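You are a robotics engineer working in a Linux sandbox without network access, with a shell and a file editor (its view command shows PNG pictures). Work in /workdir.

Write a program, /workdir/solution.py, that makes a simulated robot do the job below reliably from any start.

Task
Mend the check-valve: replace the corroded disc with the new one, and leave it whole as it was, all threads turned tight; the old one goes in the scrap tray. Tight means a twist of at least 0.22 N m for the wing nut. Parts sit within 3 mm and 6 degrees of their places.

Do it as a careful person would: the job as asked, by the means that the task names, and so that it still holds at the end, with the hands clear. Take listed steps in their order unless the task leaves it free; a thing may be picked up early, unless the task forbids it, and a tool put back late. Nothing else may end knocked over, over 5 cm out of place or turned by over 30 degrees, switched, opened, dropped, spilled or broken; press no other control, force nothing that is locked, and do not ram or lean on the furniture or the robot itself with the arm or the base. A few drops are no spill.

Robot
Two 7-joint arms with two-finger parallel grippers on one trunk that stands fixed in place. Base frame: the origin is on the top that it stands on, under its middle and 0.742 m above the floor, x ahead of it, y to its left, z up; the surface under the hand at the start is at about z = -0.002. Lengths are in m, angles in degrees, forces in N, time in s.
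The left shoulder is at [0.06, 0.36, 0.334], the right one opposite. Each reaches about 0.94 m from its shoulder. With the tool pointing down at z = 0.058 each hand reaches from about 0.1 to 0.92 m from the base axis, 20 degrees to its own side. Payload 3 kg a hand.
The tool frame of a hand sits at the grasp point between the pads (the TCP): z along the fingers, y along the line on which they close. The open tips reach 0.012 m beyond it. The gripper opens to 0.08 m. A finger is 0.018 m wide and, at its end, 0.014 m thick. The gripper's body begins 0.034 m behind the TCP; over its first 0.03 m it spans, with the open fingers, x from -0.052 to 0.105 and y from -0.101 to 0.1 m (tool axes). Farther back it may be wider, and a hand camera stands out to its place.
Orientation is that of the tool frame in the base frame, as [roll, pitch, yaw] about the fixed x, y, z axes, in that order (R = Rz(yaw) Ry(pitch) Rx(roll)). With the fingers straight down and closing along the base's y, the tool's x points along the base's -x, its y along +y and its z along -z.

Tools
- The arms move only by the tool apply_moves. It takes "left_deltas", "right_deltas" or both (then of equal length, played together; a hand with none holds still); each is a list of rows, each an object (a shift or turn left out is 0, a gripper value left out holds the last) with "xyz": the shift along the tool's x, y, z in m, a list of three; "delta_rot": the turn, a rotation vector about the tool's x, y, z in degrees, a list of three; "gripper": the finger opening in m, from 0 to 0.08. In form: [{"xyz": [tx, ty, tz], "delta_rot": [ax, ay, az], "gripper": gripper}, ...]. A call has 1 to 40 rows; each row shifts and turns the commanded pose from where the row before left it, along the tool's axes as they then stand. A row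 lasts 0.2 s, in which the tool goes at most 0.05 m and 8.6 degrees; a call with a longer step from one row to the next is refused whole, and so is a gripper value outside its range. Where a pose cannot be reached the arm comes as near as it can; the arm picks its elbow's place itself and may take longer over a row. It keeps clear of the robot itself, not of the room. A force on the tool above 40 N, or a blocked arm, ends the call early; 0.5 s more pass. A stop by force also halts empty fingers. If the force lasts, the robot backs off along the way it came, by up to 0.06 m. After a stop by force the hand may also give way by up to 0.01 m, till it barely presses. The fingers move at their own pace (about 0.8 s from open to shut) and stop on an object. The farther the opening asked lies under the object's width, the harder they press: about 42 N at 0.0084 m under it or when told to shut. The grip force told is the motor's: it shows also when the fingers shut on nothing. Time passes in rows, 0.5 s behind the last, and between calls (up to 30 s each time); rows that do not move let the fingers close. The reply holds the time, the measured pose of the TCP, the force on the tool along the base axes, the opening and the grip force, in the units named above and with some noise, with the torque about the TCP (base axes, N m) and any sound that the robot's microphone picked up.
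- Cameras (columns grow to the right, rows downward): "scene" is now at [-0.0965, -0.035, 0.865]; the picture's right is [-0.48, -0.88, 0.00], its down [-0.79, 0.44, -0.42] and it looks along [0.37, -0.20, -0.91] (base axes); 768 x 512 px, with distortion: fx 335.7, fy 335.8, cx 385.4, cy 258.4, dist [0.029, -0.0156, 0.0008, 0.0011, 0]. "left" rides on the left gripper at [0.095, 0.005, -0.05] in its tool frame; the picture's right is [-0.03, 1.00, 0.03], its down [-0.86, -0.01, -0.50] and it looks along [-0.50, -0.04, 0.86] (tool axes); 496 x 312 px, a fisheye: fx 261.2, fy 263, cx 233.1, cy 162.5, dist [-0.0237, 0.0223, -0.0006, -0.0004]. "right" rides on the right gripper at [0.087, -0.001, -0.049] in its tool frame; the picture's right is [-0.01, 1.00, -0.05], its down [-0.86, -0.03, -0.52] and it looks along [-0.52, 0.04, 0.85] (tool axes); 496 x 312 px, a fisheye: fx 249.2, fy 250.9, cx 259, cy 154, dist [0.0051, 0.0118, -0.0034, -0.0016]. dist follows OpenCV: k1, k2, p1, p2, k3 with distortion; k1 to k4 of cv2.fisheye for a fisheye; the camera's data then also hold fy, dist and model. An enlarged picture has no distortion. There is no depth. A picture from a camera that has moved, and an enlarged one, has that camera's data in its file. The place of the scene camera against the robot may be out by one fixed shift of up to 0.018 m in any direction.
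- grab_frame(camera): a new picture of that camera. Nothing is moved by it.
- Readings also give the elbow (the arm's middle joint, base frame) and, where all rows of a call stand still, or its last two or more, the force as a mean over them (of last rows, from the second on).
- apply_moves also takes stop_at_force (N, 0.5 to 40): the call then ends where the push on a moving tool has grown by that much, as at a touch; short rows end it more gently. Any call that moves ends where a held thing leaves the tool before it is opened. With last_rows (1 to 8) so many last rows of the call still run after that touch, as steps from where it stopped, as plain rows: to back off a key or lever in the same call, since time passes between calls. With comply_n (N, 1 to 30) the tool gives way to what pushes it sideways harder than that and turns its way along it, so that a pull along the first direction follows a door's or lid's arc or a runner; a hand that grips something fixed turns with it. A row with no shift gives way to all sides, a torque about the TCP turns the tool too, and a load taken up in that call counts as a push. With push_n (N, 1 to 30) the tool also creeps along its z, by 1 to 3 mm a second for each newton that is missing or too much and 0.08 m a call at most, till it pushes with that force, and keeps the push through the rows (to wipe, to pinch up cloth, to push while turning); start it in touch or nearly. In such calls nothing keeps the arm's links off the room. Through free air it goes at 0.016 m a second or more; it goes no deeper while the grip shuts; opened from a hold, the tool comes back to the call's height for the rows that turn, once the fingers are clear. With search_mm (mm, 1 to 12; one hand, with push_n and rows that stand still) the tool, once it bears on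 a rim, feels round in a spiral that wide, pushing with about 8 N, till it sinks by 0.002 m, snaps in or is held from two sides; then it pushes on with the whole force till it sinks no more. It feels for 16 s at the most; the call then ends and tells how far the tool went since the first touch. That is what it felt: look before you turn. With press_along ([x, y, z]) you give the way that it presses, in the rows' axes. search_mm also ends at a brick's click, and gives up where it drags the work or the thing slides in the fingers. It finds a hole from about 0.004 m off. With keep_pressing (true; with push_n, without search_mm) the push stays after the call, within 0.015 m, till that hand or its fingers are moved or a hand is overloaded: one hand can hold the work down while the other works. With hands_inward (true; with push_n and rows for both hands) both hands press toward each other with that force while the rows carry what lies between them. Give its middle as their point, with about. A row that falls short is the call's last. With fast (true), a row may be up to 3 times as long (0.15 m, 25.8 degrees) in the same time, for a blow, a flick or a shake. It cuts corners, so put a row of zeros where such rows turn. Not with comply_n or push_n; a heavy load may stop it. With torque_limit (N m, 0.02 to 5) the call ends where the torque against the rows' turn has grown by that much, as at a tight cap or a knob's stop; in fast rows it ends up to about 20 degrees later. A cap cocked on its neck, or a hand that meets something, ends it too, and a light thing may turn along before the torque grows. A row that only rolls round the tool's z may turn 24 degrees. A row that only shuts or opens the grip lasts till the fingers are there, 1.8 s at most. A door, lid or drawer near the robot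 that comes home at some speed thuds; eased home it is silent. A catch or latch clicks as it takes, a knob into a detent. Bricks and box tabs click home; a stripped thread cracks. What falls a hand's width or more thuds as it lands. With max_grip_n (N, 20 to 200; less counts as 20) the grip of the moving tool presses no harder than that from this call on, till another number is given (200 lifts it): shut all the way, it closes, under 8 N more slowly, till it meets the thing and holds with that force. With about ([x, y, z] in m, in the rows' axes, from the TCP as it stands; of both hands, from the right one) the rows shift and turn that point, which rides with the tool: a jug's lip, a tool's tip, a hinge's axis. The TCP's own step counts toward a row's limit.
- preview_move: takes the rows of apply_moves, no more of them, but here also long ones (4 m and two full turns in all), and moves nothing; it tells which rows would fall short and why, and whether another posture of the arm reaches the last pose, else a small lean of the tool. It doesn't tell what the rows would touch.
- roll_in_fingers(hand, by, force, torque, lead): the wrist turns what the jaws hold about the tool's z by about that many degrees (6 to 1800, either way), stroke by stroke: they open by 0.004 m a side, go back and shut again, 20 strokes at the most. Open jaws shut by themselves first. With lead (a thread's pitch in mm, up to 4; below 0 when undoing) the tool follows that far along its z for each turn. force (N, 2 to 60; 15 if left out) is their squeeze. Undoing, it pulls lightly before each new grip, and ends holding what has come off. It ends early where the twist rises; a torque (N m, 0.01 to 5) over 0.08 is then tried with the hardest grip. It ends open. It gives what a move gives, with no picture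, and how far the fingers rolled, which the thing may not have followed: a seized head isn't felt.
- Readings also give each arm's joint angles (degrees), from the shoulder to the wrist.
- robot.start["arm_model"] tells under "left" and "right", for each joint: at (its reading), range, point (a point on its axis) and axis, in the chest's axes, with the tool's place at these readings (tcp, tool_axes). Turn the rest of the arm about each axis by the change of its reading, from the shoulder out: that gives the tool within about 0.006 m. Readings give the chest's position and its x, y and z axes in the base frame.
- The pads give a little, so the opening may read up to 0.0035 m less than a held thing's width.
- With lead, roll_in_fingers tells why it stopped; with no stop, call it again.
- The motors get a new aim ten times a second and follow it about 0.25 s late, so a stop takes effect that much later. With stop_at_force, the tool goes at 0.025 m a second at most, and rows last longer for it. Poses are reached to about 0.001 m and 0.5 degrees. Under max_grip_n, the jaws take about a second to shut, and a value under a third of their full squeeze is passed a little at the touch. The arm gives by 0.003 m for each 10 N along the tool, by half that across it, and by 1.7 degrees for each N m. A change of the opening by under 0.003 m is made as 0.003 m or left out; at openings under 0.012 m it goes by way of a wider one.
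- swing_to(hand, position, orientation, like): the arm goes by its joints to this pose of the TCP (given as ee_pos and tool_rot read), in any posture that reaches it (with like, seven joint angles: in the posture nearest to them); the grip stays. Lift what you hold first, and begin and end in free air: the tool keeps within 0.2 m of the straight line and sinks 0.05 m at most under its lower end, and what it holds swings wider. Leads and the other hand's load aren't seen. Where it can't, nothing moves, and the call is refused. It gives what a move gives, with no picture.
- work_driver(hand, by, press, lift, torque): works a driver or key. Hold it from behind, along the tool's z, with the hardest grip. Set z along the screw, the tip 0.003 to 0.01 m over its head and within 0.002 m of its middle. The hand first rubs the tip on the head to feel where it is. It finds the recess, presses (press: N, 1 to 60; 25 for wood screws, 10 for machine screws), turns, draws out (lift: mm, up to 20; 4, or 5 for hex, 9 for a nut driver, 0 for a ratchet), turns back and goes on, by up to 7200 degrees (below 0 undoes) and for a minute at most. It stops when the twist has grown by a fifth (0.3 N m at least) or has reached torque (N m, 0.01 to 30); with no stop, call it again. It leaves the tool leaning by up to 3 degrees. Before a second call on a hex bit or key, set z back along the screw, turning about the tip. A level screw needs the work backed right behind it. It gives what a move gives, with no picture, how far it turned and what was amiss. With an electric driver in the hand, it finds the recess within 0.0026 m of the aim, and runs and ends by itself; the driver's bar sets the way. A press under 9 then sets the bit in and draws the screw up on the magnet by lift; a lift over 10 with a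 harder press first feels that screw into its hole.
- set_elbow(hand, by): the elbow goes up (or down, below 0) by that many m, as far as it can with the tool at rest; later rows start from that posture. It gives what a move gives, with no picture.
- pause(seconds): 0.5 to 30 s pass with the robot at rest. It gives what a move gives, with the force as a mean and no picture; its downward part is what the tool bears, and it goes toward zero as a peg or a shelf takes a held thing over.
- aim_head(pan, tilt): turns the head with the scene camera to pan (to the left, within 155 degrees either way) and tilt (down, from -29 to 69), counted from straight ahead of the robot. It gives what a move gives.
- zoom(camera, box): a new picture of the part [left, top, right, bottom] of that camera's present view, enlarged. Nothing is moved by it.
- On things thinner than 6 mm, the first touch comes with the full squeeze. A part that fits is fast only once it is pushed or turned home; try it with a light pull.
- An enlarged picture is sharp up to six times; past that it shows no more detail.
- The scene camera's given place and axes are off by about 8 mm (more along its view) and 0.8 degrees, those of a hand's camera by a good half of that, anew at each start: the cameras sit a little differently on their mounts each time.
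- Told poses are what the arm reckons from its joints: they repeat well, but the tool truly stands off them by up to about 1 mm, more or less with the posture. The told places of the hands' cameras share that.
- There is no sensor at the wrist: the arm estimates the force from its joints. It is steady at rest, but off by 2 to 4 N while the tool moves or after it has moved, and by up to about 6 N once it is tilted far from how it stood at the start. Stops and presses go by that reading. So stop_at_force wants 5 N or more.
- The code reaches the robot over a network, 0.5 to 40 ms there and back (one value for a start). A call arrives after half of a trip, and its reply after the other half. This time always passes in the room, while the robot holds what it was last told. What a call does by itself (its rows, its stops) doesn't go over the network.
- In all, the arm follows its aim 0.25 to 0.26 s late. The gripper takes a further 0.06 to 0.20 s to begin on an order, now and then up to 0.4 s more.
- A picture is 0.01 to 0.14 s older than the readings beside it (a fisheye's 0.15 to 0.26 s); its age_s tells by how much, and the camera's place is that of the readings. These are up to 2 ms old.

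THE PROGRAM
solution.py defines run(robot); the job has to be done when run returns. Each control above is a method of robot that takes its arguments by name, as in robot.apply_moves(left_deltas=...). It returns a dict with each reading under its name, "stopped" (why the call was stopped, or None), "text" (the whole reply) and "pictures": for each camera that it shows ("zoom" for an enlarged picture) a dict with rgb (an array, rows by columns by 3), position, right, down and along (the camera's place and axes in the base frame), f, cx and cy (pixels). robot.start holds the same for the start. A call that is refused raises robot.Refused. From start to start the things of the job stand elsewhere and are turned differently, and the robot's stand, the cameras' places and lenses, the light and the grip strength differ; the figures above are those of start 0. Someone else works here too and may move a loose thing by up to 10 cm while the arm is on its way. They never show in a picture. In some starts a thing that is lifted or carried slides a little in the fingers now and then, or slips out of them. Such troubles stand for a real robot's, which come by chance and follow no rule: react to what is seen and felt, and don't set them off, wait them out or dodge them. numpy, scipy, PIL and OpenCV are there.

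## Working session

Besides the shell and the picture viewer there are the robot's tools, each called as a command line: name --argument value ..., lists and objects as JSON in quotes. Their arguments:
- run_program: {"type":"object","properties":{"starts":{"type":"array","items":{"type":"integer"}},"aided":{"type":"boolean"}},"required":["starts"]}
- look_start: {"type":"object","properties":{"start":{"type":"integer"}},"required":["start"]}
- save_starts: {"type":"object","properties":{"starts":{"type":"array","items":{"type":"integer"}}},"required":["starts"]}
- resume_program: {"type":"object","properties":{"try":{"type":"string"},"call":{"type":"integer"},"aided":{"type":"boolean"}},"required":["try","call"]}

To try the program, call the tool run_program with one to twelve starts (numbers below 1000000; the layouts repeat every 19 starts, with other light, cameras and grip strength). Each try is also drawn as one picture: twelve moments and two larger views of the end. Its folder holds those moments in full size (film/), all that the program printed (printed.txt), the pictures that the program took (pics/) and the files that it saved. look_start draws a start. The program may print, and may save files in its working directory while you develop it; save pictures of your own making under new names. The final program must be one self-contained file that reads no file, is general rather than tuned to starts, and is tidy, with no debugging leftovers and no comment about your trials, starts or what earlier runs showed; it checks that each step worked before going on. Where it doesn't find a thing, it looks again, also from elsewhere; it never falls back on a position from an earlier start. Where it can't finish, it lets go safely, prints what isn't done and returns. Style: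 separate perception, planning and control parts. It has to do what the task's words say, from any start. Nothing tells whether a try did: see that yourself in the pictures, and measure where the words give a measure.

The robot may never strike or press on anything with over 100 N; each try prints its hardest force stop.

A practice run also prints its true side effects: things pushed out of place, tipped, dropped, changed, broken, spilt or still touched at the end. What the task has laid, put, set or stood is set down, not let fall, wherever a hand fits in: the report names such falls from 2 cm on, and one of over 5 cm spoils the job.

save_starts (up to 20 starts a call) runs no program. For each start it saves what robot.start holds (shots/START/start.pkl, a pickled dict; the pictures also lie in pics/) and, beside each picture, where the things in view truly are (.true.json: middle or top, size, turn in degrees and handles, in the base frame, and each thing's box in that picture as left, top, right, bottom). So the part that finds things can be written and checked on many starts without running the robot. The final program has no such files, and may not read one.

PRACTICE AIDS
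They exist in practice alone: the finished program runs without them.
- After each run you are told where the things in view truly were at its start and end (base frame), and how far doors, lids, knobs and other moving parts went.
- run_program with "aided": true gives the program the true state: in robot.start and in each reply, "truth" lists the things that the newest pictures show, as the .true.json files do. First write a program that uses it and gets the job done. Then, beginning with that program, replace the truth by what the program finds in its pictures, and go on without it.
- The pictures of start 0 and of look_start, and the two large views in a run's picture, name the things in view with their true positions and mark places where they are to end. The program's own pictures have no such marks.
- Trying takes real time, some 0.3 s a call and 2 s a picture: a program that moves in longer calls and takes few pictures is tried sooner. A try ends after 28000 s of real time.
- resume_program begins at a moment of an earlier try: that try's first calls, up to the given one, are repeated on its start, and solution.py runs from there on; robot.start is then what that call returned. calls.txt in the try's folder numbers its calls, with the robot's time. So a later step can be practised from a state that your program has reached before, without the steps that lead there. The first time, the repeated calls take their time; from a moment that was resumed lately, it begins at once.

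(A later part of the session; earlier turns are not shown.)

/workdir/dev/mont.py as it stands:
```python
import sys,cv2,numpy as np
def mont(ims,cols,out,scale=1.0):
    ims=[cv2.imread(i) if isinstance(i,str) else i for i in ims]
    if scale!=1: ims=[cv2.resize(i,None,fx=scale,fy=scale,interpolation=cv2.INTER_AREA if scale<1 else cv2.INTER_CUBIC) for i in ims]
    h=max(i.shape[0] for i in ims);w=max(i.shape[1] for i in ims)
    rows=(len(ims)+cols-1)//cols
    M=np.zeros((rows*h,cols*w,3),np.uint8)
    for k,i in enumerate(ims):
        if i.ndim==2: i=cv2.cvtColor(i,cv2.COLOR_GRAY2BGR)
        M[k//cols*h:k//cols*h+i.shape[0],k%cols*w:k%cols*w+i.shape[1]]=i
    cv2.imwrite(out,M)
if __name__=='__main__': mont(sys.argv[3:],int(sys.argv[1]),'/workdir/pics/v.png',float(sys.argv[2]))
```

```bash
cd /workdir && sed -n 1330,1873p solution.py | head -c 29500
```

```text
        arrived = self.arrive(self.planner.route(self.aim, goal, max(self.width, opening or 0), self.load), opening)
        self.planner.berth = min(self.planner.berth + BERTH, 0.08) if "meet" in self.reply["text"] else BERTH
        if not arrived:
            self.planner.unreached.append(goal)
            raise Mishap(f"the {self.side} arm fell short of its goal")

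    def travel(self, goal, opening=None):
        """Like go, but an empty arm whose shoulder has turned over is straightened first."""
        _, lift, twist = np.abs(self.reading("joint angles")[:3])
        if not self.load and lift > 10 and twist > 110:
            self.straighten()
        self.go(goal, opening)

    def raise_elbow(self):
        sag = self.planner.reach.posture(self.pose)[0][2] - self.reading("elbow")[2]
        if sag > 0.03:
            self.reply = self.robot.set_elbow(hand=self.side, by=float(sag))

    def lower(self, goal, slack):
        """Goes down until something is touched, at most slack below the goal."""
        near, lowest = goal.shifted(3 * MM * Z), goal.shifted(-slack * Z)
        steps = [goal.shifted((self.aim.p[2] - goal.p[2]) * Z)]
        steps += line(steps[0], near, 3 * MM) + line(near, lowest, 1 * MM)
        while self.play(steps, stop_at_force=6) and self.pose.p[2] > near.p[2]:
            if self.pose.p[2] > steps[0].p[2] - 1 * MM:
                break
            steps = line(self.aim, lowest, 1 * MM)

    def feel_in(self):
        """Feels round with a light push until the load sinks in or is held from two sides."""
        self.play([self.aim] * 2, push_n=10, search_mm=4, press_along=(-Z @ self.aim.R).round(4).tolist())
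        self.aim = self.pose

    def grasp(self):
        """Shuts the fingers gently, so that a part that sits askew can settle, and then hard."""
        self.play([SHUT, self.aim], max_grip_n=20)
        self.move([SHUT, self.aim], max_grip_n=200)

    def tug(self):
        """Pulls lightly upward; tells whether what the fingers hold came along."""
        level = self.pose.p[2]
        self.move([self.aim.shifted((level + 4 * MM - self.aim.p[2]) * Z)])
        return self.pose.p[2] > level + 2 * MM

    def rise(self):
        """Goes straight up into free air, unless the hand is there already."""
        if not self.planner.passes(self.aim, self.width, self.load, FREE_AIR, False):
            self.arrive(line(self.aim, self.planner.above(self.aim, self.width, self.load), 10 * MM))

    def release(self):
        """Opens the fingers and takes them out of the way."""
        self.load = None
        if self.reading("grip_force") > 5:
            self.move([np.clip(self.width + 16 * MM, AJAR, WIDE), self.aim])
        self.rise()

    def swing(self, bearing, radius=DRAWN_IN):
        """Swings by its joints to the plain posture that points to the bearing."""
        reach = self.planner.reach
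        self.reply = self.robot.swing_to(
            hand=self.side, position=reach.plain(bearing, radius).p.tolist(),
            orientation=[180, 0, float(wrap(bearing + 180))],
            like=[float(reach.swing_sense * bearing), -20, 0, 130, 0, 70, 0])
        self.aim = self.pose
        if self.reply["stopped"]:
            raise Mishap(f"the {self.side} arm was stopped: {self.reply['stopped']}")

    def straighten(self):
        """Takes up a plain posture, drawn in and away from the back wall, since this swing may bulge far out."""
        self.go(self.planner.reach.plain(ASIDE, DRAWN_IN))
        self.swing(ASIDE)

    def park(self):
        self.straighten()
        self.swing(PARK_BEARING[self.side], PARK_RADIUS[self.side])
        shoulder = self.planner.own
        shoulder.pose = standing(shoulder.pose.p, self.planner.reach.swing_sense * self.reading("joint angles")[0])

    def look(self, point, radius):
        """An enlarged picture of a ball round the point."""
        box = self.camera.box_round(point, radius, self.pose)
        picture = self.robot.zoom(camera=self.side, box=box)["pictures"]["zoom"]
        view = View(picture, self.camera, fingers(self.pose, self.width) + [Thing(PALM_FRONT, self.pose)])
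        view.told = view.told.shifted(self.bias)
        return view


# ---------------------------------------------------------------------------
# The job
# ---------------------------------------------------------------------------

TRIES = 16
MOST_STROKES = 18
ON, OFF = 1, -1
BRISK, STEADY, SLOW = 23, 12, 7
SNUG, TIGHT = 0.6, 1.0  # N m; well over the twist asked for, since the torque is only estimated from the joints
EVERYTHING = 1.0
ACROSS_THE_BENCH = block([0.35], (-0.25, 0, 0.25), [0])


class Job:
    def __init__(self, robot):
        self.robot = robot
        chest = Pose(robot.start["chest position"], np.transpose(robot.start["chest axes"]))
        reaches = {side: Reach(robot.start["arm_model"][side], chest) for side in ("left", "right")}
        self.world = World([standing(reach.shoulder * [1, 1, 0], PARK_BEARING[side])
                            for side, reach in reaches.items()])
        self.arm, self.idle = (Arm(robot, side, Planner(self.world, reach)) for side, reach in reaches.items())
        self.nuts, self.bonnet, self.old, self.new = [], None, None, None
        self.misses = []

    # Looking

    def find_valve(self):
        """Looks by hand where the scene camera shows something like the valve, and then all across the bench."""
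        arm, scene = self.arm, self.robot.start["pictures"]["scene"]
        for place in [*valve_places(View(scene, Camera(scene))), *ACROSS_THE_BENCH]:
            poses = arm.planner.viewpoints(arm.camera, place, [(0.45, 20)])
            if not poses:
                continue
            arm.travel(max(poses, key=lambda tool: tool.R[1, 0]), AJAR)
            view = arm.look(place, EVERYTHING)
            for seen in valve_places(view) + [place]:
                valve = match_valve(arm.look(seen, 0.18), CLOSED_VALVE, seen, range(-180, 0, 6))
                if valve:
                    return valve.at(standing(valve.pose.p, valve.pose.yaw)), view
        raise Mishap("the valve is not to be seen")

    def look_round(self, point, radius, sights, count):
        """Close pictures of a ball round the point from many sides, and wide ones from the farther places."""
        arm = self.arm
        poses = arm.planner.viewpoints(arm.camera, point, sights)
        close, wide = [], []
        for pose in sorted(most_varied(poses, count, arm.pose), key=arm.planner.reach.spin):
            arm.travel(pose, AJAR)
            close.append(arm.look(point, radius))
            if np.linalg.norm(close[-1].pose.p - point) > 0.3:
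                wide.append(arm.look(point, EVERYTHING))
        return close, wide

    def look_over(self, place, radius):
        """Yields sets of wide pictures of the bench round the place, from ever other sides and farther out."""
        place = np.array([*place[:2], self.world.table])
        for arm, reach in ((self.arm, radius), (self.arm, 0.4), (self.idle, 0.3)):
            views = []
            for pose in sorted(arm.planner.lookouts(arm.camera, place, reach, 3), key=arm.planner.reach.spin):
                self.use(arm)
                arm.travel(pose, AJAR)
                views.append(arm.look(arm.eye(Z), EVERYTHING))
            if len(views) > 1:
                yield views

    def survey(self):
        """Finds the valve, the leaflet behind it, the tray, the new disc and the free parts of the bench."""
        world = self.world
        self.idle.park()
        world.valve, overview = self.find_valve()
        world.leaflet = find_leaflet([overview], world.valve)
        close, wide = self.look_round(world.valve.middle, 0.125, NEAR_SIGHTS + FAR_SIGHTS, 6)
        valve = calibrate(close, world.valve, 0.04)
        if not valve:
            raise Mishap("the pictures of the valve do not agree")
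        world.valve = valve = Thing(BODY, valve.pose, valve.size)
        wide.append(overview)
        world.leaflet = find_leaflet(wide, valve)
        self.nuts = [Part("wing nut", WING_NUT, valve, [x, 0, NUT_SEAT]) for x in (-STUD_X, STUD_X)]
        self.bonnet = Part("bonnet", VALVE_BONNET, valve, [0, 0, BONNET_SEAT])
        self.old = Part("corroded disc", OLD_DISC, valve, [0, 0, DISC_SEAT])
        self.new = Part("new disc", NEW_DISC, valve, [0, 0, DISC_SEAT])
        self.new.lost = True
        world.parts = self.nuts + [self.bonnet, self.old, self.new]
        for views in self.look_over(valve.pose.p, 0.3):
            world.tray = world.tray or find_tray(views + wide, world)
            if world.tray and self.spot(self.new, sightings(views + wide, self.new, world)):
                world.map = BenchMap(views + wide + close, world)
                return
            wide = views
        raise Mishap("the scrap tray or the new disc is not to be seen")

    def spot(self, part, places):
        """Looks closely at the first few of the places; tells whether the part was found."""
        others = self.world.things(part)
        for place in places[:4]:
            close, _ = self.look_round(place, 1.7 * part.radius, NEAR_SIGHTS + FAR_SIGHTS, 3)
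            match, share = match_anyhow(close, part, place, others) if close else (None, 0)
            if close and share > enough_support(match, part):
                part.found_at(match.pose)
                return True
        return False

    def search(self, part):
        """Finds a part that is lost: under where it was last, wherever its colour shows, or in its seat."""
        if part.lost:
            seen = (sightings(views, part, self.world) for views in self.look_over(part.pose.p, 0.15))
            hints = itertools.chain([landings(part, self.world)], seen, [[part.at(part.seat).middle]])
            if not any(self.spot(part, places) for places in hints):
                raise Mishap(f"the {part.name} is not to be seen")

    def change_arms(self):
        self.arm.park()
        self.arm, self.idle = self.idle, self.arm
        self.arm.swing(heading(self.world.valve.pose.p - self.arm.planner.reach.shoulder))

    def use(self, arm):
        """Makes this the arm at work, and fits its camera and its reckoning to the valve the first time."""
        if arm is not self.arm:
            self.change_arms()
        if not arm.camera.calibrated:
            known = self.world.valve
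            shapes = [CLOSED_VALVE, BODY] if self.bonnet.seated else [BODY, CLOSED_VALVE]
            close, _ = self.look_round(known.middle, 0.125, NEAR_SIGHTS + FAR_SIGHTS, 5)
            valve = first(calibrate(close, Thing(shape, known.pose, known.size), 0) for shape in shapes)
            if not valve:
                self.change_arms()
                raise Mishap("the pictures of the valve do not agree")
            arm.bias = arm.bias + known.pose.p - valve.pose.p

    def measure(self, part):
        """Takes the part's exact pose from a close picture, and gives that picture."""
        view, others = self.arm.look(part.middle, part.radius + 15 * MM), self.world.things(part)
        match, share = match_on_stud(view, part, others) if part.on_stud else match_part(view, part, others, 20 * MM)
        part.lost = share < enough_support(match, part)
        if part.lost:
            raise Mishap(f"the {part.name} is not where it was")
        part.pose = match.pose
        return view

    def measure_hold(self):
        """Sees how the load sits in the fingers, or else feels that it is still there; tells whether it has shifted."""
        arm, part = self.arm, self.arm.load.part
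        view = arm.look(part.middle, part.radius + 10 * MM)
        match, share = match_held(view, part, arm.pose, self.world.things(part))
        if share < enough_support(match, part):
            arm.move([arm.aim])
            return False
        shift = np.abs(match.placed(part.shape.corners) - part.placed(part.shape.corners)).max()
        arm.load, part.pose = Load(part, arm.pose.inverse() @ match.pose), match.pose
        return shift > 1.5 * MM

    # Handling

    def choose(self, plan, part):
        """Sets to work the arm for which plan(planner, leeway) gives a grasp with the most leeway."""
        for leeway, arm in itertools.product(leeways_for(part), (self.arm, self.idle)):
            grasp = plan(arm.planner, leeway)
            if grasp:
                self.use(arm)
                return grasp
        raise NoGrasp(f"neither hand has room or reach for the {part.name}")

    @contextlib.contextmanager
    def trying(self, tool):
        """Notes the grasp as a miss, not to be chosen again, unless what is done within goes well."""
        self.misses.append(tool)
        yield
        self.misses.pop()

    def approach(self, part, plan):
        """Brings a hand over the part and gives the tool's pose for the planned grasp, set right by a look."""
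        for _ in range(TRIES):
            (tool, opening), before = self.choose(plan, part), part.pose
            with self.trying(tool):
                self.arm.travel(self.arm.planner.above(tool, opening), opening)
                hidden = self.world.valve.hides(part.placed(part.shape.points), self.arm.eye.p)
                if part.foot > self.world.table + 15 * MM or hidden.mean() < 0.6:
                    self.measure(part)
            if part.on_stud or part.pose.near(before, 4 * MM, 8):
                return part.pose @ before.inverse() @ tool
        raise Mishap(f"the {part.name} does not keep still")

    def pick(self, part, targets, makeshift=None):
        """Takes the part up with a plain or a makeshift grasp that will also do for one of targets(world, part)."""
        def plan(planner, leeway):
            grasps = (makeshift or planner.grasps)(part)
            untried = (grasp for grasp in grasps if not any(grasp.tool.near(tool, 6 * MM, 20) for tool in self.misses))
            return planner.transfer(part, untried, targets(self.world, part), leeway)

        tool = self.approach(part, plan)
        arm = self.arm
        over = tool.shifted((arm.aim.p[2] - tool.p[2]) * Z)
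        with self.trying(tool):
            stopped = arm.play(line(arm.aim, over) + line(over, tool, 5 * MM) + [tool], stop_at_force=10)
            if not stopped or arm.pose.near(tool, 3 * MM, 3):
                arm.grasp()
            if not arm.grips or not makeshift and abs(arm.width - part.width) > 4 * MM:
                raise Mishap(f"the fingers missed the {part.name}")
        self.take_up(part)

    def take_up(self, part):
        """Lifts the part that the fingers hold; a disc in the valve is first brought under the narrow mouth."""
        arm = self.arm
        arm.load = Load(part, settled_hold(part, arm.pose, arm.width))
        arm.track_load()
        if part.in_bore:
            inward = (part.seat.p - part.placed(DISC_HEAD * MM * Z)) * [1, 1, 0]
            arm.move(line(arm.aim, arm.aim.shifted(inward + 7 * MM * Z), 3 * MM))
        arm.rise()
        self.measure_hold()

    def stand_up(self, part):
        """Moves a part that lies awkwardly to a free spot, as upright as can be, or else has it looked for anew."""
        for rest in (part.kind.topple, part.kind.flank, 180):
            with contextlib.suppress(NoGrasp):
                self.pick(part, functools.partial(bench_targets, most_tilt=rest),
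                          functools.partial(makeshift_grasps, rest=rest))
                return self.lay_aside(rest)
        part.lost = True
        raise NoGrasp(f"neither hand can take the {part.name} where it lies")

    def fetch(self, part, targets):
        """Finds and picks the part, if need be after standing it up."""
        self.search(part)
        try:
            self.pick(part, targets)
        except NoGrasp:
            self.stand_up(part)
            self.pick(part, targets)

    def place_for_load(self, targets):
        arm, (part, hold) = self.arm, self.arm.load
        opening = min(arm.width + 16 * MM, WIDE)
        target = first(arm.planner.placing(part, hold, opening, targets, leeway) for leeway in leeways_for(part))
        if not target:
            raise Mishap(f"there is no room to set the {part.name} down")
        return target

    def preview(self, target, radius):
        """Carries the load high over the target and gives a picture of the place."""
        arm = self.arm
        tool = target @ arm.load.hold.inverse()
        arm.travel(arm.planner.in_bounds(arm.planner.reach.raised(tool, tool.p[2] + 0.085)))
        return arm.look(target.p, radius)

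    def set_down(self, targets, slack):
        """Carries the load to the first target that will do and lowers it until it touches within slack of it."""
        arm, part = self.arm, self.arm.load.part
        for _ in range(TRIES):
            target = self.place_for_load(targets)
            arm.travel(arm.planner.above(target @ arm.load.hold.inverse(), arm.width, arm.load))
            if not self.measure_hold():
                break
        goal = target @ arm.load.hold.inverse()
        arm.lower(goal, 2 * slack)
        onto_seat = flat_distance(target.p, part.seat.p) < 1 * MM
        if onto_seat and (part.kind is WING_NUT or arm.pose.p[2] > goal.p[2] + slack):
            arm.feel_in()
        if arm.pose.p[2] > goal.p[2] + slack:
            raise Mishap(f"the {part.name} met something on its way down")
        return target

    def let_go(self, target):
        """Leaves the load at the target, sees that it stays there, and gives the picture."""
        part = self.arm.load.part
        if not part.stays_lying(target):
            part.pose = standing(target.p * [1, 1, 0] + part.at(target).foot * Z, target.yaw)
        self.arm.release()
        return self.measure(part)

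    def lay_aside(self, most_tilt=180):
        """Stands the load on a spot of the bench that is seen to be free; a spot that fails is shunned after that."""
        world, part = self.world, self.arm.load.part
        for tries_left in (2, 1, 0):
            targets = bench_targets(world, part, most_tilt)
            target = self.place_for_load(targets)
            spot, radius = np.array([*target.p[:2], world.table]), part.radius + 20 * MM
            try:
                if vacant(self.preview(target, radius), spot, radius, world.things()) or not tries_left:
                    return self.let_go(self.set_down(targets, 12 * MM))
            finally:
                if self.arm.load:
                    world.map.doubts.append(spot)

    def free_hand(self):
        if self.arm.load:
            self.arm.rise()
            self.measure_hold()
            self.lay_aside()
        else:
            self.arm.release()

    # Turning nuts

    def approach_stud(self, nut, way):
        self.approach(nut, lambda planner, leeway: planner.can_turn(nut, leeway) and planner.stroke(nut, way)[0])

    def stroke(self, nut, way, pace, **options):
        """Takes a new grip on a nut on its stud and turns it. Gives why it was stopped, or None."""
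        arm, spin = self.arm, self.arm.planner.reach.spin
        (grasp, _), angle = arm.planner.stroke(nut, way)
        over, start = grasp.shifted(25 * MM * Z), grasp.shifted(-way * MM * Z)
        back = spin(grasp) - spin(arm.aim)
        raised = over @ turn(-back * Z)
        arm.move([nut.opening] + line(arm.aim, raised) + [raised] + roll(raised, back) + [over]
                 + line(over, grasp, 13 * MM) + [grasp, SHUT])
        if abs(arm.width - nut.width) > 4 * MM:
            raise Mishap("the fingers missed a wing nut")
        stopped = arm.play([start] + roll(start, angle, pace), **options)
        turned = spin(arm.pose) - spin(start)
        nut.thread_to(nut.over_seat - turned / 360 * PITCH, nut.pose.yaw - turned)
        return stopped

    def unscrew(self, nut):
        """Ends with the nut in the hand. Breaking it loose turns it in the fingers, so it is looked at again."""
        self.approach_stud(nut, OFF)
        for count in range(MOST_STROKES):
            stopped = self.stroke(nut, OFF, BRISK if count else STEADY)
            hold = self.arm.pose.inverse() @ nut.pose
            if not stopped and self.arm.tug():
                nut.pose = self.arm.pose @ hold
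                return self.take_up(nut)
            if stopped or count == 0:
                self.arm.release()
                self.approach_stud(nut, OFF)
        raise Mishap("a wing nut does not come off")

    def start_thread(self, nut):
        """Sets the nut on its stud and turns it; it is let go only once a tug shows that the thread holds it."""
        self.fetch(nut, seat_targets)
        arm, spin = self.arm, self.arm.planner.reach.spin
        targets = [seat.shifted(THREAD_LENGTH * MM * Z) for seat in seat_targets(self.world, nut)]
        for _ in range(3):
            self.set_down(sorted(targets, key=lambda target: spin(target @ arm.load.hold.inverse())), 4 * MM)
            if arm.pose.tilt < 172:
                break
            turns = roll(standing(nut.pose.p, 0), spin(arm.pose) - 90, 8)
            pressed = Pose(-nut.pose.p - 2.5 * MM * Z) @ arm.pose
            arm.play([axis @ pressed for axis in turns], torque_limit=SNUG)
            if not arm.tug():
                nut.thread_to(nut.pose.p[2] - nut.seat.p[2], nut.pose.yaw)
                return arm.release()
            arm.rise()
        raise Mishap("a wing nut does not catch its thread")

    # The steps

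    def take_off(self, nut):
        self.search(nut)
        if nut.on_stud:
            self.unscrew(nut)
            self.lay_aside()
        self.put_aside(nut)

    def put_aside(self, part):
        self.search(part)
        if not part.upright or part.touches(self.world.valve, 0.02):
            self.fetch(part, bench_targets)
            self.lay_aside()

    def scrap(self, disc):
        world = self.world
        if not disc.seated:
            looks = self.look_over(world.tray.pose.p, 0.2)
            world.tray = first(find_tray(views, world) for views in looks) or world.tray
        self.fetch(disc, tray_targets)
        view = self.preview(self.place_for_load(tray_targets(world, disc)), EVERYTHING)
        if support([view], world.tray, world.things(world.tray), 3 * MM) < GOOD_SUPPORT:
            world.tray = find_tray([view], world) or world.tray
        view = self.let_go(self.set_down(tray_targets(world, disc), 8 * MM))
        if surrounded(view, view.silhouette([disc]), "brass") < 0.5:
            raise Mishap("the corroded disc is not in the tray")

    def put_in(self, part):
        self.fetch(part, seat_targets)
        self.let_go(self.set_down(seat_targets(self.world, part), 2.5 * MM))
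        if not part.seated:
            raise Mishap(f"the {part.name} does not sit in its place")

    def screw_on(self, nut):
        """Starts the nut on its stud and runs it down until it is nearly home."""
        self.search(nut)
        if not nut.on_stud:
            self.start_thread(nut)
        self.approach_stud(nut, ON)
        while nut.over_seat > 0.6 * PITCH:
            if self.stroke(nut, ON, BRISK if nut.over_seat > 1.5 * PITCH else SLOW, torque_limit=SNUG):
                break
        self.arm.release()
        self.measure(nut)
        if nut.over_seat > THREAD_LENGTH * MM / 2:
            self.take_off(nut)
            raise Mishap("a wing nut does not run down its thread")

    def tighten(self, nut, twist):
        """Looks before each stroke, since a nut that is getting tight turns in the fingers."""
        self.search(nut)
        for _ in range(MOST_STROKES):
            self.approach_stud(nut, ON)
            stopped = self.stroke(nut, ON, SLOW, torque_limit=twist) or ""
            self.arm.release()
            if stopped:
                break
        self.measure(nut)
        if "torque" not in stopped or not nut.seated:
            raise Mishap("a wing nut does not get tight")

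    def steps(self):
        return [("find the things", self.survey),
                ("take the first nut off", lambda: self.take_off(self.nuts[0])),
                ("take the second nut off", lambda: self.take_off(self.nuts[1])),
                ("lift the bonnet off", lambda: self.put_aside(self.bonnet)),
                ("put the corroded disc in the scrap tray", lambda: self.scrap(self.old)),
                ("put the new disc in", lambda: self.put_in(self.new)),
                ("put the bonnet on", lambda: self.put_in(self.bonnet)),
                ("screw the first nut on", lambda: self.screw_on(self.nuts[0])),
                ("screw the second nut on", lambda: self.screw_on(self.nuts[1])),
                ("draw the second nut snug", lambda: self.tighten(self.nuts[1], SNUG)),
                ("tighten the first nut", lambda: self.tighten(self.nuts[0], TIGHT)),
                ("tighten the second nut", lambda: self.tighten(self.nuts[1], TIGHT)),
                ("check that the first nut is still tight", lambda: self.tighten(self.nuts[0], TIGHT))]

    def attempt(self, step):
        """Runs the step until it works, freeing the hand before each new try. Gives what went wrong, or None."""
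        trouble = None
        for _ in range(TRIES):
            try:
                if trouble:
                    self.free_hand()
                step()
                return None
            except (Mishap, self.robot.Refused, ValueError) as error:
                trouble = error
        return trouble

    def withdraw(self):
        """Empties the hand, at worst by setting its load straight down, and parks the arm."""
        arm = self.arm
        if self.attempt(self.free_hand) and arm.load:
            arm.lower(arm.aim.shifted((self.world.table - arm.load.part.foot) * Z), 10 * MM)
            arm.release()
        arm.park()


def run(robot):
    job = Job(robot)
    steps = job.steps()
    for index, (_, step) in enumerate(steps):
        trouble = job.attempt(step)
        if trouble:
            print(f"Stopped because {trouble}. Not done: {'; '.join(what for what, _ in steps[index:])}.")
            break
    else:
        print("The valve has its new disc and is closed tight; the corroded disc is in the scrap tray.")
    if job.attempt(job.withdraw):
        print("Not done: moving the hand clear.")
```

View /workdir/pics/v.png

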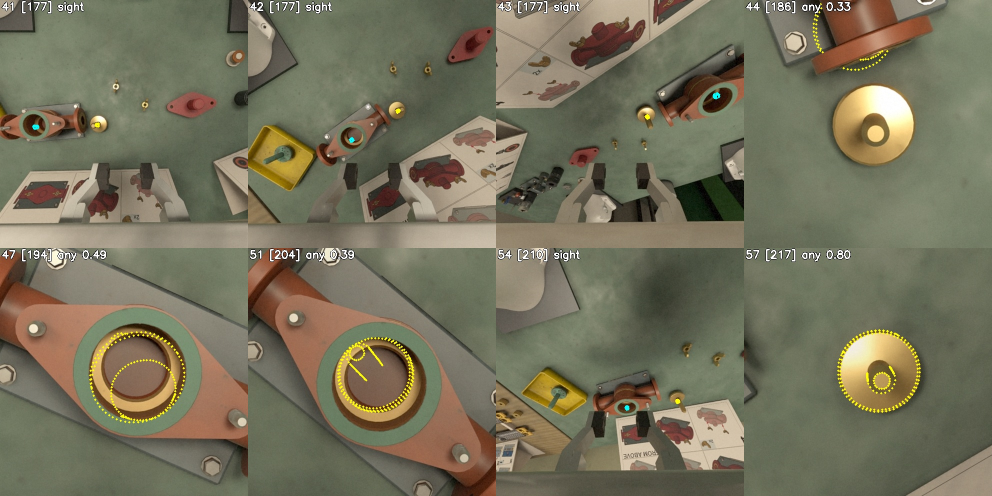

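run_program --starts '[143,144,145,146,147,148,149,150,151,152,153,154]' --aided false

```text
start 143: the program ran to its end; ended at 832 s after 342 calls; force stops 0; side effects: none; picture: runs/088_start143/film.png
truly, at the start (base frame, m): new disc middle [0.239, -0.171, 0.029], turned 147.0 degrees; valve bonnet middle [0.342, -0.281, 0.084], turned -95.0 degrees; wing nut middle [0.347, -0.225, 0.085], turned -95.0 degrees; wing nut middle [0.336, -0.338, 0.086], turned 162.0 degrees; scrap tray top [0.254, -0.472, -0.004], turned -102.0 degrees; valve leaflet middle [0.563, -0.19, 0.127], turned -93.0 degrees; scrap tray middle [0.254, -0.472, 0.008], turned -102.0 degrees; clamping nut middle [0.25, -0.653, 0.0], turned -91.0 degrees; clamping nut middle [0.178, -0.682, 0.0], turned -120.0 degrees; channel plate middle [0.373, -0.806, 0.002], turned -113.0 degrees
truly, at the end (base frame, m): new disc middle [0.342, -0.281, 0.056], turned 147.0 degrees; valve bonnet middle [0.342, -0.281, 0.084], turned -96.0 degrees; wing nut middle [0.347, -0.225, 0.085], turned 168.0 degrees; wing nut middle [0.336, -0.338, 0.085], turned -113.0 degrees; corroded disc middle [0.281, -0.48, 0.033], turned -110.0 degrees; scrap tray top [0.254, -0.472, -0.004], turned -102.0 degrees; injector leaflet middle [0.6, 0.403, 0.127], turned -98.0 degrees; cap nut middle [0.427, 0.216, 0.021], turned -134.0 degrees; nozzle middle [0.371, 0.275, 0.021], turned -87.0 degrees; stop disc middle [0.296, 0.333, -0.002], turned -110.0 degrees; copper ring middle [0.284, 0.266, 0.011], turned -81.0 degrees
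The valve has its new disc and is closed tight; the corroded disc is in the scrap tray.

start 144: the program ran to its end; ended at 883 s after 358 calls; force stops 0; side effects: none; picture: runs/088_start144/film.png
truly, at the start (base frame, m): new disc middle [0.485, -0.258, 0.028], turned -71.0 degrees; valve bonnet middle [0.356, -0.297, 0.085], turned -96.0 degrees; wing nut middle [0.362, -0.24, 0.085], turned -96.0 degrees; wing nut middle [0.349, -0.355, 0.086], turned -37.0 degrees; scrap tray top [0.364, -0.522, -0.005], turned -140.0 degrees; scrap tray middle [0.364, -0.522, 0.006], turned -140.0 degrees; valve leaflet middle [0.608, -0.326, 0.116], turned -96.0 degrees; cap nut middle [0.423, 0.202, 0.023], turned -83.0 degrees; clamping nut middle [0.275, -0.702, -0.001], turned -88.0 degrees
truly, at the end (base frame, m): new disc middle [0.356, -0.298, 0.056], turned -70.0 degrees; valve bonnet middle [0.357, -0.298, 0.084], turned -96.0 degrees; wing nut middle [0.362, -0.24, 0.085], turned -177.0 degrees; wing nut middle [0.349, -0.355, 0.085], turned -93.0 degrees; corroded disc middle [0.361, -0.524, 0.032], turned -96.0 degrees; scrap tray top [0.364, -0.522, -0.005], turned -140.0 degrees; injector leaflet middle [0.627, 0.42, 0.116], turned -88.0 degrees; nozzle middle [0.49, 0.302, 0.021], turned -170.0 degrees; cap nut middle [0.423, 0.202, 0.023], turned -83.0 degrees; copper ring middle [0.353, 0.225, 0.01], turned -96.0 degrees; ring peg middle [0.353, 0.225, 0.002], turned -96.0 degrees; stop disc middle [0.29, 0.333, -0.003], turned -61.0 degrees
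The valve has its new disc and is closed tight; the corroded disc is in the scrap tray.

start 145: the program ran to its end; ended at 920 s after 374 calls; force stops 0; side effects: none; picture: runs/088_start145/film.png
truly, at the start (base frame, m): new disc middle [0.172, -0.201, 0.03], turned 89.0 degrees; valve bonnet middle [0.353, -0.282, 0.084], turned -85.0 degrees; wing nut middle [0.348, -0.226, 0.084], turned -85.0 degrees; wing nut middle [0.358, -0.337, 0.085], turned 12.0 degrees; scrap tray top [0.256, -0.52, -0.002], turned -107.0 degrees; valve leaflet middle [0.551, -0.303, 0.119], turned -101.0 degrees; scrap tray middle [0.256, -0.52, 0.008], turned -107.0 degrees; clamping nut middle [0.358, -0.692, 0.002], turned -59.0 degrees
truly, at the end (base frame, m): valve bonnet middle [0.353, -0.282, 0.084], turned -85.0 degrees; wing nut middle [0.348, -0.226, 0.085], turned 80.0 degrees; wing nut middle [0.358, -0.337, 0.085], turned 75.0 degrees; injector leaflet middle [0.453, 0.443, 0.119], turned -84.0 degrees; cap nut middle [0.303, 0.242, 0.027], turned -30.0 degrees; nozzle middle [0.311, 0.326, 0.024], turned -135.0 degrees
The valve has its new disc and is closed tight; the corroded disc is in the scrap tray.

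start 146: the program ran to its end; ended at 742 s after 308 calls; force stops 0; side effects: none; picture: runs/088_start146/film.png
truly, at the start (base frame, m): new disc middle [0.244, -0.171, 0.035], turned -103.0 degrees; valve bonnet middle [0.386, -0.251, 0.09], turned -90.0 degrees; wing nut middle [0.386, -0.194, 0.091], turned -90.0 degrees; wing nut middle [0.386, -0.307, 0.091], turned -90.0 degrees; scrap tray top [0.365, -0.427, 0.003], turned -96.0 degrees; scrap tray middle [0.365, -0.427, 0.014], turned -96.0 degrees; clamping nut middle [0.282, -0.665, 0.007], turned -67.0 degrees; valve leaflet middle [0.633, -0.291, 0.129], turned -91.0 degrees; clamping nut middle [0.219, -0.658, 0.007], turned -81.0 degrees; cap nut middle [0.403, 0.201, 0.029], turned -84.0 degrees
truly, at the end (base frame, m): new disc middle [0.386, -0.25, 0.063], turned -105.0 degrees; valve bonnet middle [0.385, -0.25, 0.09], turned -90.0 degrees; wing nut middle [0.386, -0.194, 0.091], turned 58.0 degrees; wing nut middle [0.386, -0.307, 0.091], turned -129.0 degrees; corroded disc middle [0.367, -0.42, 0.039], turned 120.0 degrees; scrap tray top [0.365, -0.427, 0.003], turned -96.0 degrees; injector leaflet middle [0.606, 0.446, 0.129], turned -87.0 degrees; nozzle middle [0.377, 0.385, 0.029], turned -91.0 degrees; cap nut middle [0.403, 0.201, 0.029], turned -84.0 degrees; stop disc middle [0.341, 0.302, 0.005], turned -32.0 degrees; copper ring middle [0.327, 0.213, 0.019], turned -127.0 degrees; ring peg middle [0.327, 0.213, 0.011], turned -127.0 degrees
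The valve has its new disc and is closed tight; the corroded disc is in the scrap tray.

start 147: the program ran to its end; ended at 797 s after 321 calls; force stops 0; side effects: none; picture: runs/088_start147/film.png
truly, at the start (base frame, m): new disc middle [0.454, -0.182, 0.03], turned -79.0 degrees; valve bonnet middle [0.367, -0.239, 0.083], turned -89.0 degrees; wing nut middle [0.366, -0.185, 0.085], turned -165.0 degrees; wing nut middle [0.368, -0.293, 0.085], turned -32.0 degrees; scrap tray top [0.314, -0.415, 0.0], turned -109.0 degrees; valve leaflet middle [0.588, -0.147, 0.121], turned -85.0 degrees; scrap tray middle [0.314, -0.415, 0.01], turned -109.0 degrees; clamping nut middle [0.364, -0.637, 0.004], turned -99.0 degrees; clamping nut middle [0.297, -0.652, 0.004], turned -111.0 degrees; channel plate middle [0.363, -0.768, 0.012], turned -88.0 degrees; cap nut middle [0.364, 0.247, 0.027], turned -53.0 degrees
truly, at the end (base frame, m): new disc middle [0.366, -0.239, 0.056], turned -80.0 degrees; valve bonnet middle [0.366, -0.238, 0.083], turned -89.0 degrees; wing nut middle [0.366, -0.185, 0.084], turned 20.0 degrees; wing nut middle [0.368, -0.293, 0.084], turned -82.0 degrees; corroded disc middle [0.318, -0.406, 0.034], turned -89.0 degrees; scrap tray top [0.314, -0.415, 0.0], turned -109.0 degrees; injector leaflet middle [0.557, 0.541, 0.121], turned -77.0 degrees; nozzle middle [0.413, 0.357, 0.025], turned -82.0 degrees; cap nut middle [0.364, 0.247, 0.027], turned -53.0 degrees; copper ring middle [0.275, 0.282, 0.015], turned -51.0 degrees; stop disc middle [0.284, 0.368, 0.002], turned -38.0 degrees
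The valve has its new disc and is closed tight; the corroded disc is in the scrap tray.

start 148: the program ran to its end; ended at 825 s after 330 calls; force stops 0; side effects: none; picture: runs/088_start148/film.png
truly, at the start (base frame, m): new disc middle [0.166, -0.073, 0.028], turned 167.0 degrees; valve bonnet middle [0.363, -0.201, 0.083], turned -84.0 degrees; wing nut middle [0.357, -0.145, 0.085], turned -25.0 degrees; wing nut middle [0.369, -0.257, 0.086], turned -73.0 degrees; scrap tray top [0.383, -0.441, -0.003], turned -105.0 degrees; scrap tray middle [0.383, -0.441, 0.008], turned -105.0 degrees; valve leaflet middle [0.585, -0.306, 0.124], turned -88.0 degrees; clamping nut middle [0.401, -0.604, 0.001], turned -59.0 degrees; clamping nut middle [0.311, -0.608, 0.001], turned -56.0 degrees
truly, at the end (base frame, m): valve bonnet middle [0.362, -0.201, 0.083], turned -84.0 degrees; wing nut middle [0.357, -0.145, 0.084], turned -58.0 degrees; wing nut middle [0.369, -0.257, 0.084], turned 46.0 degrees; corroded disc middle [0.382, -0.432, 0.032], turned 81.0 degrees; scrap tray top [0.383, -0.441, -0.003], turned -105.0 degrees; injector leaflet middle [0.473, 0.562, 0.124], turned -81.0 degrees; cap nut middle [0.358, 0.262, 0.021], turned -27.0 degrees; nozzle middle [0.33, 0.436, 0.022], turned -89.0 degrees
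The valve has its new disc and is closed tight; the corroded disc is in the scrap tray.

start 149: the program ran to its end; ended at 786 s after 318 calls; force stops 0; side effects: none; picture: runs/088_start149/film.png
truly, at the start (base frame, m): new disc middle [0.39, -0.115, 0.034], turned -131.0 degrees; valve bonnet middle [0.374, -0.329, 0.091], turned -86.0 degrees; wing nut middle [0.37, -0.271, 0.093], turned 60.0 degrees; wing nut middle [0.378, -0.386, 0.091], turned -86.0 degrees; scrap tray top [0.345, -0.519, 0.001], turned -112.0 degrees; scrap tray middle [0.345, -0.519, 0.011], turned -112.0 degrees; valve leaflet middle [0.594, -0.436, 0.125], turned -81.0 degrees; clamping nut middle [0.293, -0.736, 0.006], turned -101.0 degrees
truly, at the end (base frame, m): new disc middle [0.374, -0.329, 0.062], turned -87.0 degrees; valve bonnet middle [0.374, -0.328, 0.09], turned -86.0 degrees; wing nut middle [0.37, -0.271, 0.091], turned -20.0 degrees; wing nut middle [0.378, -0.386, 0.091], turned -81.0 degrees; corroded disc middle [0.345, -0.517, 0.038], turned -87.0 degrees; scrap tray top [0.345, -0.519, 0.001], turned -112.0 degrees; injector leaflet middle [0.565, 0.386, 0.125], turned -90.0 degrees; nozzle middle [0.38, 0.256, 0.029], turned -127.0 degrees; cap nut middle [0.302, 0.219, 0.029], turned -110.0 degrees
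The valve has its new disc and is closed tight; the corroded disc is in the scrap tray.

start 150: the program ran to its end; ended at 800 s after 327 calls; force stops 0; side effects: none; picture: runs/088_start150/film.png
truly, at the start (base frame, m): new disc middle [0.425, -0.285, 0.025], turned 59.0 degrees; valve bonnet middle [0.357, -0.264, 0.078], turned -95.0 degrees; wing nut middle [0.362, -0.211, 0.079], turned -95.0 degrees; wing nut middle [0.353, -0.318, 0.079], turned -95.0 degrees; scrap tray top [0.29, -0.428, -0.005], turned -106.0 degrees; cap nut middle [0.449, 0.241, 0.023], turned -99.0 degrees; valve leaflet middle [0.605, -0.301, 0.131], turned -96.0 degrees; scrap tray middle [0.29, -0.428, 0.005], turned -106.0 degrees; clamping nut middle [0.287, -0.664, -0.001], turned -82.0 degrees; copper ring middle [0.303, 0.219, 0.01], turned -133.0 degrees; clamping nut middle [0.229, -0.655, -0.001], turned -99.0 degrees; ring peg middle [0.303, 0.219, 0.002], turned -133.0 degrees
truly, at the end (base frame, m): new disc middle [0.358, -0.265, 0.051], turned 59.0 degrees; valve bonnet middle [0.358, -0.264, 0.078], turned -95.0 degrees; wing nut middle [0.362, -0.211, 0.079], turned 16.0 degrees; wing nut middle [0.353, -0.318, 0.078], turned -87.0 degrees; corroded disc middle [0.293, -0.418, 0.029], turned -95.0 degrees; scrap tray top [0.29, -0.428, -0.005], turned -106.0 degrees; injector leaflet middle [0.612, 0.433, 0.131], turned -89.0 degrees; cap nut middle [0.449, 0.241, 0.023], turned -99.0 degrees; nozzle middle [0.439, 0.375, 0.02], turned -90.0 degrees; stop disc middle [0.3, 0.375, -0.003], turned -62.0 degrees
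The valve has its new disc and is closed tight; the corroded disc is in the scrap tray.

start 151: the program ran to its end; ended at 690 s after 289 calls; force stops 0; side effects: none; picture: runs/088_start151/film.png
truly, at the start (base frame, m): new disc middle [0.221, -0.051, 0.036], turned 150.0 degrees; valve bonnet middle [0.382, -0.186, 0.093], turned -85.0 degrees; wing nut middle [0.377, -0.128, 0.096], turned 109.0 degrees; wing nut middle [0.387, -0.244, 0.095], turned 155.0 degrees; scrap tray top [0.438, -0.349, 0.004], turned -59.0 degrees; valve leaflet middle [0.628, -0.163, 0.123], turned -86.0 degrees; scrap tray middle [0.438, -0.349, 0.015], turned -59.0 degrees; clamping nut middle [0.409, -0.599, 0.008], turned -121.0 degrees; clamping nut middle [0.284, -0.595, 0.008], turned -38.0 degrees; channel plate middle [0.397, -0.744, 0.015], turned -85.0 degrees; channel plate middle [0.326, -0.728, 0.015], turned -81.0 degrees; channel plate middle [0.492, -0.754, 0.015], turned -102.0 degrees
truly, at the end (base frame, m): valve bonnet middle [0.382, -0.186, 0.093], turned -85.0 degrees; wing nut middle [0.377, -0.128, 0.094], turned -3.0 degrees; wing nut middle [0.387, -0.244, 0.094], turned -48.0 degrees; corroded disc middle [0.441, -0.35, 0.041], turned -85.0 degrees; scrap tray top [0.438, -0.349, 0.004], turned -59.0 degrees; injector leaflet middle [0.524, 0.525, 0.123], turned -78.0 degrees; cap nut middle [0.391, 0.312, 0.03], turned -34.0 degrees; nozzle middle [0.313, 0.451, 0.03], turned -152.0 degrees; stop disc middle [0.276, 0.395, 0.005], turned -49.0 degrees
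The valve has its new disc and is closed tight; the corroded disc is in the scrap tray.

start 152: the program ran to its end; ended at 930 s after 365 calls; force stops 0; side effects: none; picture: runs/088_start152/film.png
truly, at the start (base frame, m): new disc middle [0.186, -0.095, 0.034], turned 173.0 degrees; valve bonnet middle [0.259, -0.235, 0.089], turned -91.0 degrees; wing nut middle [0.26, -0.179, 0.09], turned -91.0 degrees; wing nut middle [0.258, -0.291, 0.09], turned -91.0 degrees; scrap tray top [0.231, -0.443, 0.002], turned -66.0 degrees; valve leaflet middle [0.469, -0.331, 0.129], turned -86.0 degrees; scrap tray middle [0.231, -0.443, 0.013], turned -66.0 degrees; clamping nut middle [0.158, -0.654, 0.006], turned -129.0 degrees; cap nut middle [0.275, 0.225, 0.028], turned -118.0 degrees; clamping nut middle [0.1, -0.655, 0.006], turned -121.0 degrees
truly, at the end (base frame, m): valve bonnet middle [0.259, -0.235, 0.089], turned -91.0 degrees; wing nut middle [0.26, -0.179, 0.09], turned -11.0 degrees; wing nut middle [0.258, -0.291, 0.09], turned -130.0 degrees; corroded disc middle [0.249, -0.419, 0.038], turned -1.0 degrees; scrap tray top [0.231, -0.443, 0.002], turned -66.0 degrees; injector leaflet middle [0.477, 0.518, 0.129], turned -102.0 degrees; cap nut middle [0.275, 0.225, 0.028], turned -118.0 degrees
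The valve has its new disc and is closed tight; the corroded disc is in the scrap tray.

start 153: the program ran to its end; ended at 850 s after 356 calls; force stops 0; side effects: none; picture: runs/088_start153/film.png
truly, at the start (base frame, m): new disc middle [0.44, -0.29, 0.032], turned -161.0 degrees; valve bonnet middle [0.352, -0.273, 0.087], turned -97.0 degrees; wing nut middle [0.358, -0.217, 0.088], turned -97.0 degrees; wing nut middle [0.345, -0.33, 0.088], turned -97.0 degrees; scrap tray top [0.276, -0.446, -0.001], turned -108.0 degrees; valve leaflet middle [0.601, -0.356, 0.125], turned -94.0 degrees; scrap tray middle [0.276, -0.446, 0.011], turned -108.0 degrees; cap nut middle [0.385, 0.17, 0.027], turned -102.0 degrees
truly, at the end (base frame, m): new disc middle [0.352, -0.273, 0.059], turned -161.0 degrees; valve bonnet middle [0.352, -0.274, 0.087], turned -97.0 degrees; wing nut middle [0.358, -0.217, 0.088], turned 91.0 degrees; wing nut middle [0.345, -0.33, 0.088], turned 87.0 degrees; corroded disc middle [0.276, -0.451, 0.036], turned -127.0 degrees; scrap tray top [0.276, -0.446, -0.001], turned -108.0 degrees; injector leaflet middle [0.613, 0.383, 0.125], turned -79.0 degrees; nozzle middle [0.461, 0.332, 0.025], turned -142.0 degrees; cap nut middle [0.385, 0.17, 0.027], turned -102.0 degrees; stop disc middle [0.334, 0.28, 0.001], turned -50.0 degrees
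The valve has its new disc and is closed tight; the corroded disc is in the scrap tray.

start 154: the program ran to its end; ended at 846 s after 343 calls; force stops 0; side effects: none; picture: runs/088_start154/film.png
truly, at the start (base frame, m): new disc middle [0.361, -0.157, 0.029], turned -102.0 degrees; valve bonnet middle [0.315, -0.302, 0.082], turned -87.0 degrees; wing nut middle [0.313, -0.247, 0.085], turned 171.0 degrees; wing nut middle [0.318, -0.357, 0.085], turned 148.0 degrees; scrap tray top [0.3, -0.479, -0.002], turned -88.0 degrees; scrap tray middle [0.3, -0.479, 0.009], turned -88.0 degrees; valve leaflet middle [0.551, -0.384, 0.132], turned -85.0 degrees
truly, at the end (base frame, m): new disc middle [0.316, -0.302, 0.055], turned -101.0 degrees; valve bonnet middle [0.315, -0.302, 0.082], turned -87.0 degrees; wing nut middle [0.313, -0.247, 0.083], turned -34.0 degrees; wing nut middle [0.318, -0.357, 0.083], turned -120.0 degrees; corroded disc middle [0.3, -0.479, 0.033], turned -87.0 degrees; scrap tray top [0.3, -0.479, -0.002], turned -88.0 degrees; injector leaflet middle [0.475, 0.409, 0.132], turned -88.0 degrees; cap nut middle [0.332, 0.225, 0.021], turned -136.0 degrees; nozzle middle [0.325, 0.3, 0.022], turned -87.0 degrees
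The valve has its new disc and is closed tight; the corroded disc is in the scrap tray.
```

```bash
cd /workdir; ls runs/088_start145 runs/088_start145/film | head -40; ls runs/088_start145/pics | head -8; head -c 1500 runs/088_start145/calls.txt; echo; sed -n 1,60p dev/pics.py
```

```text
runs/088_start145:
calls.txt
film
film.png
pics
printed.txt
solution.py

runs/088_start145/film:
00_0s.png
01_33s.png
02_93s.png
03_126s.png
04_158s.png
05_206s.png
06_297s.png
07_372s.png
08_470s.png
09_586s.png
10_813s.png
11_920s.png
000_left.json
000_left.png
000_right.json
000_right.png
000_scene.json
000_scene.png
006_zoom.json
006_zoom.png
1 3.0 s apply_moves
2 3.9 s swing_to
3 7.0 s swing_to
4 11.5 s apply_moves
5 11.5 s zoom
6 11.6 s zoom
7 18.8 s apply_moves
8 18.8 s zoom
9 22.2 s apply_moves
10 22.2 s zoom
11 22.2 s zoom
12 25.4 s apply_moves
13 25.4 s zoom
14 25.5 s zoom
15 28.3 s apply_moves
16 28.3 s zoom
17 33.3 s apply_moves
18 33.3 s zoom
19 36.9 s apply_moves
20 36.9 s zoom
21 37.0 s zoom
22 45.0 s apply_moves
23 45.0 s zoom
24 47.6 s apply_moves
25 47.6 s zoom
26 53.0 s apply_moves
27 53.0 s zoom
28 65.8 s apply_moves
29 66.8 s apply_moves
30 66.8 s zoom
31 71.4 s apply_moves
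32 71.4 s zoom
33 76.0 s apply_moves
34 76.1 s zoom
35 87.6 s apply_moves
36 87.6 s zoom
37 91.1 s apply_moves
38 93.0 s apply_moves
39 93.8 s apply_moves
40 95.3 s apply_moves
41 97.2 s apply_moves
42 103.7 s apply_moves
43 103.7 s zoom
44 107.1 s apply_moves
45 109.5 s apply_moves
46 110.2 s apply_moves
47 115.2 s apply_moves
48 117.5 s apply_moves
49 118.3 s apply_moves
50 123.4 s apply_moves
51 125.7 s apply_moves
52 126.4 s apply_moves
53 131.5 s apply_moves
54 133.9 s apply_moves
55 134.6 s apply_moves
56 139.6 s apply_moves
57 141.9 s apply_moves
58 142.6 s apply_moves
59 147.4 s apply_moves
60 149.8 s apply_moves
61 150.5 s apply_moves
62 155.3 s apply_moves
63 157.6 s apply_moves
64 158.3 s apply_moves
65 163.5 s apply_moves
66 165.8 s apply_moves
67 166.5 s apply_moves
68 171.3 s apply_moves
69 173.6 s apply_moves
70 174.4 s apply_moves
71 179.1 s apply_moves
72 181.5 s apply_moves
73 182.4 s apply_moves
74 187.1 s ap
"""python3 dev/pics.py RUN a b [width cols] : montage of the program's pictures of calls a..b"""
import glob,cv2,sys
sys.path.insert(0,'/workdir/dev')
from mont import mont
d=glob.glob(f'/workdir/runs/{sys.argv[1]}*')[0]; a,b=int(sys.argv[2]),int(sys.argv[3]); w=int(sys.argv[4]) if len(sys.argv)>4 else 250; cols=int(sys.argv[5]) if len(sys.argv)>5 else 6
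calls=[l.split() for l in open(d+'/calls.txt') if 'zoom' in l]
pics=sorted(glob.glob(d+'/pics/*_zoom.png')); ims=[]
for c,p in zip(calls[-len(pics):],pics):
    if a<=int(c[0])<=b:
        im=cv2.imread(p); im=cv2.resize(im,(w,int(w*im.shape[0]/im.shape[1])),interpolation=cv2.INTER_AREA)
        cv2.putText(im,c[0],(4,16),0,0.55,(0,255,255),2); ims.append(im)
mont(ims,cols,'/workdir/pics/v.png'); print(len(ims))
```

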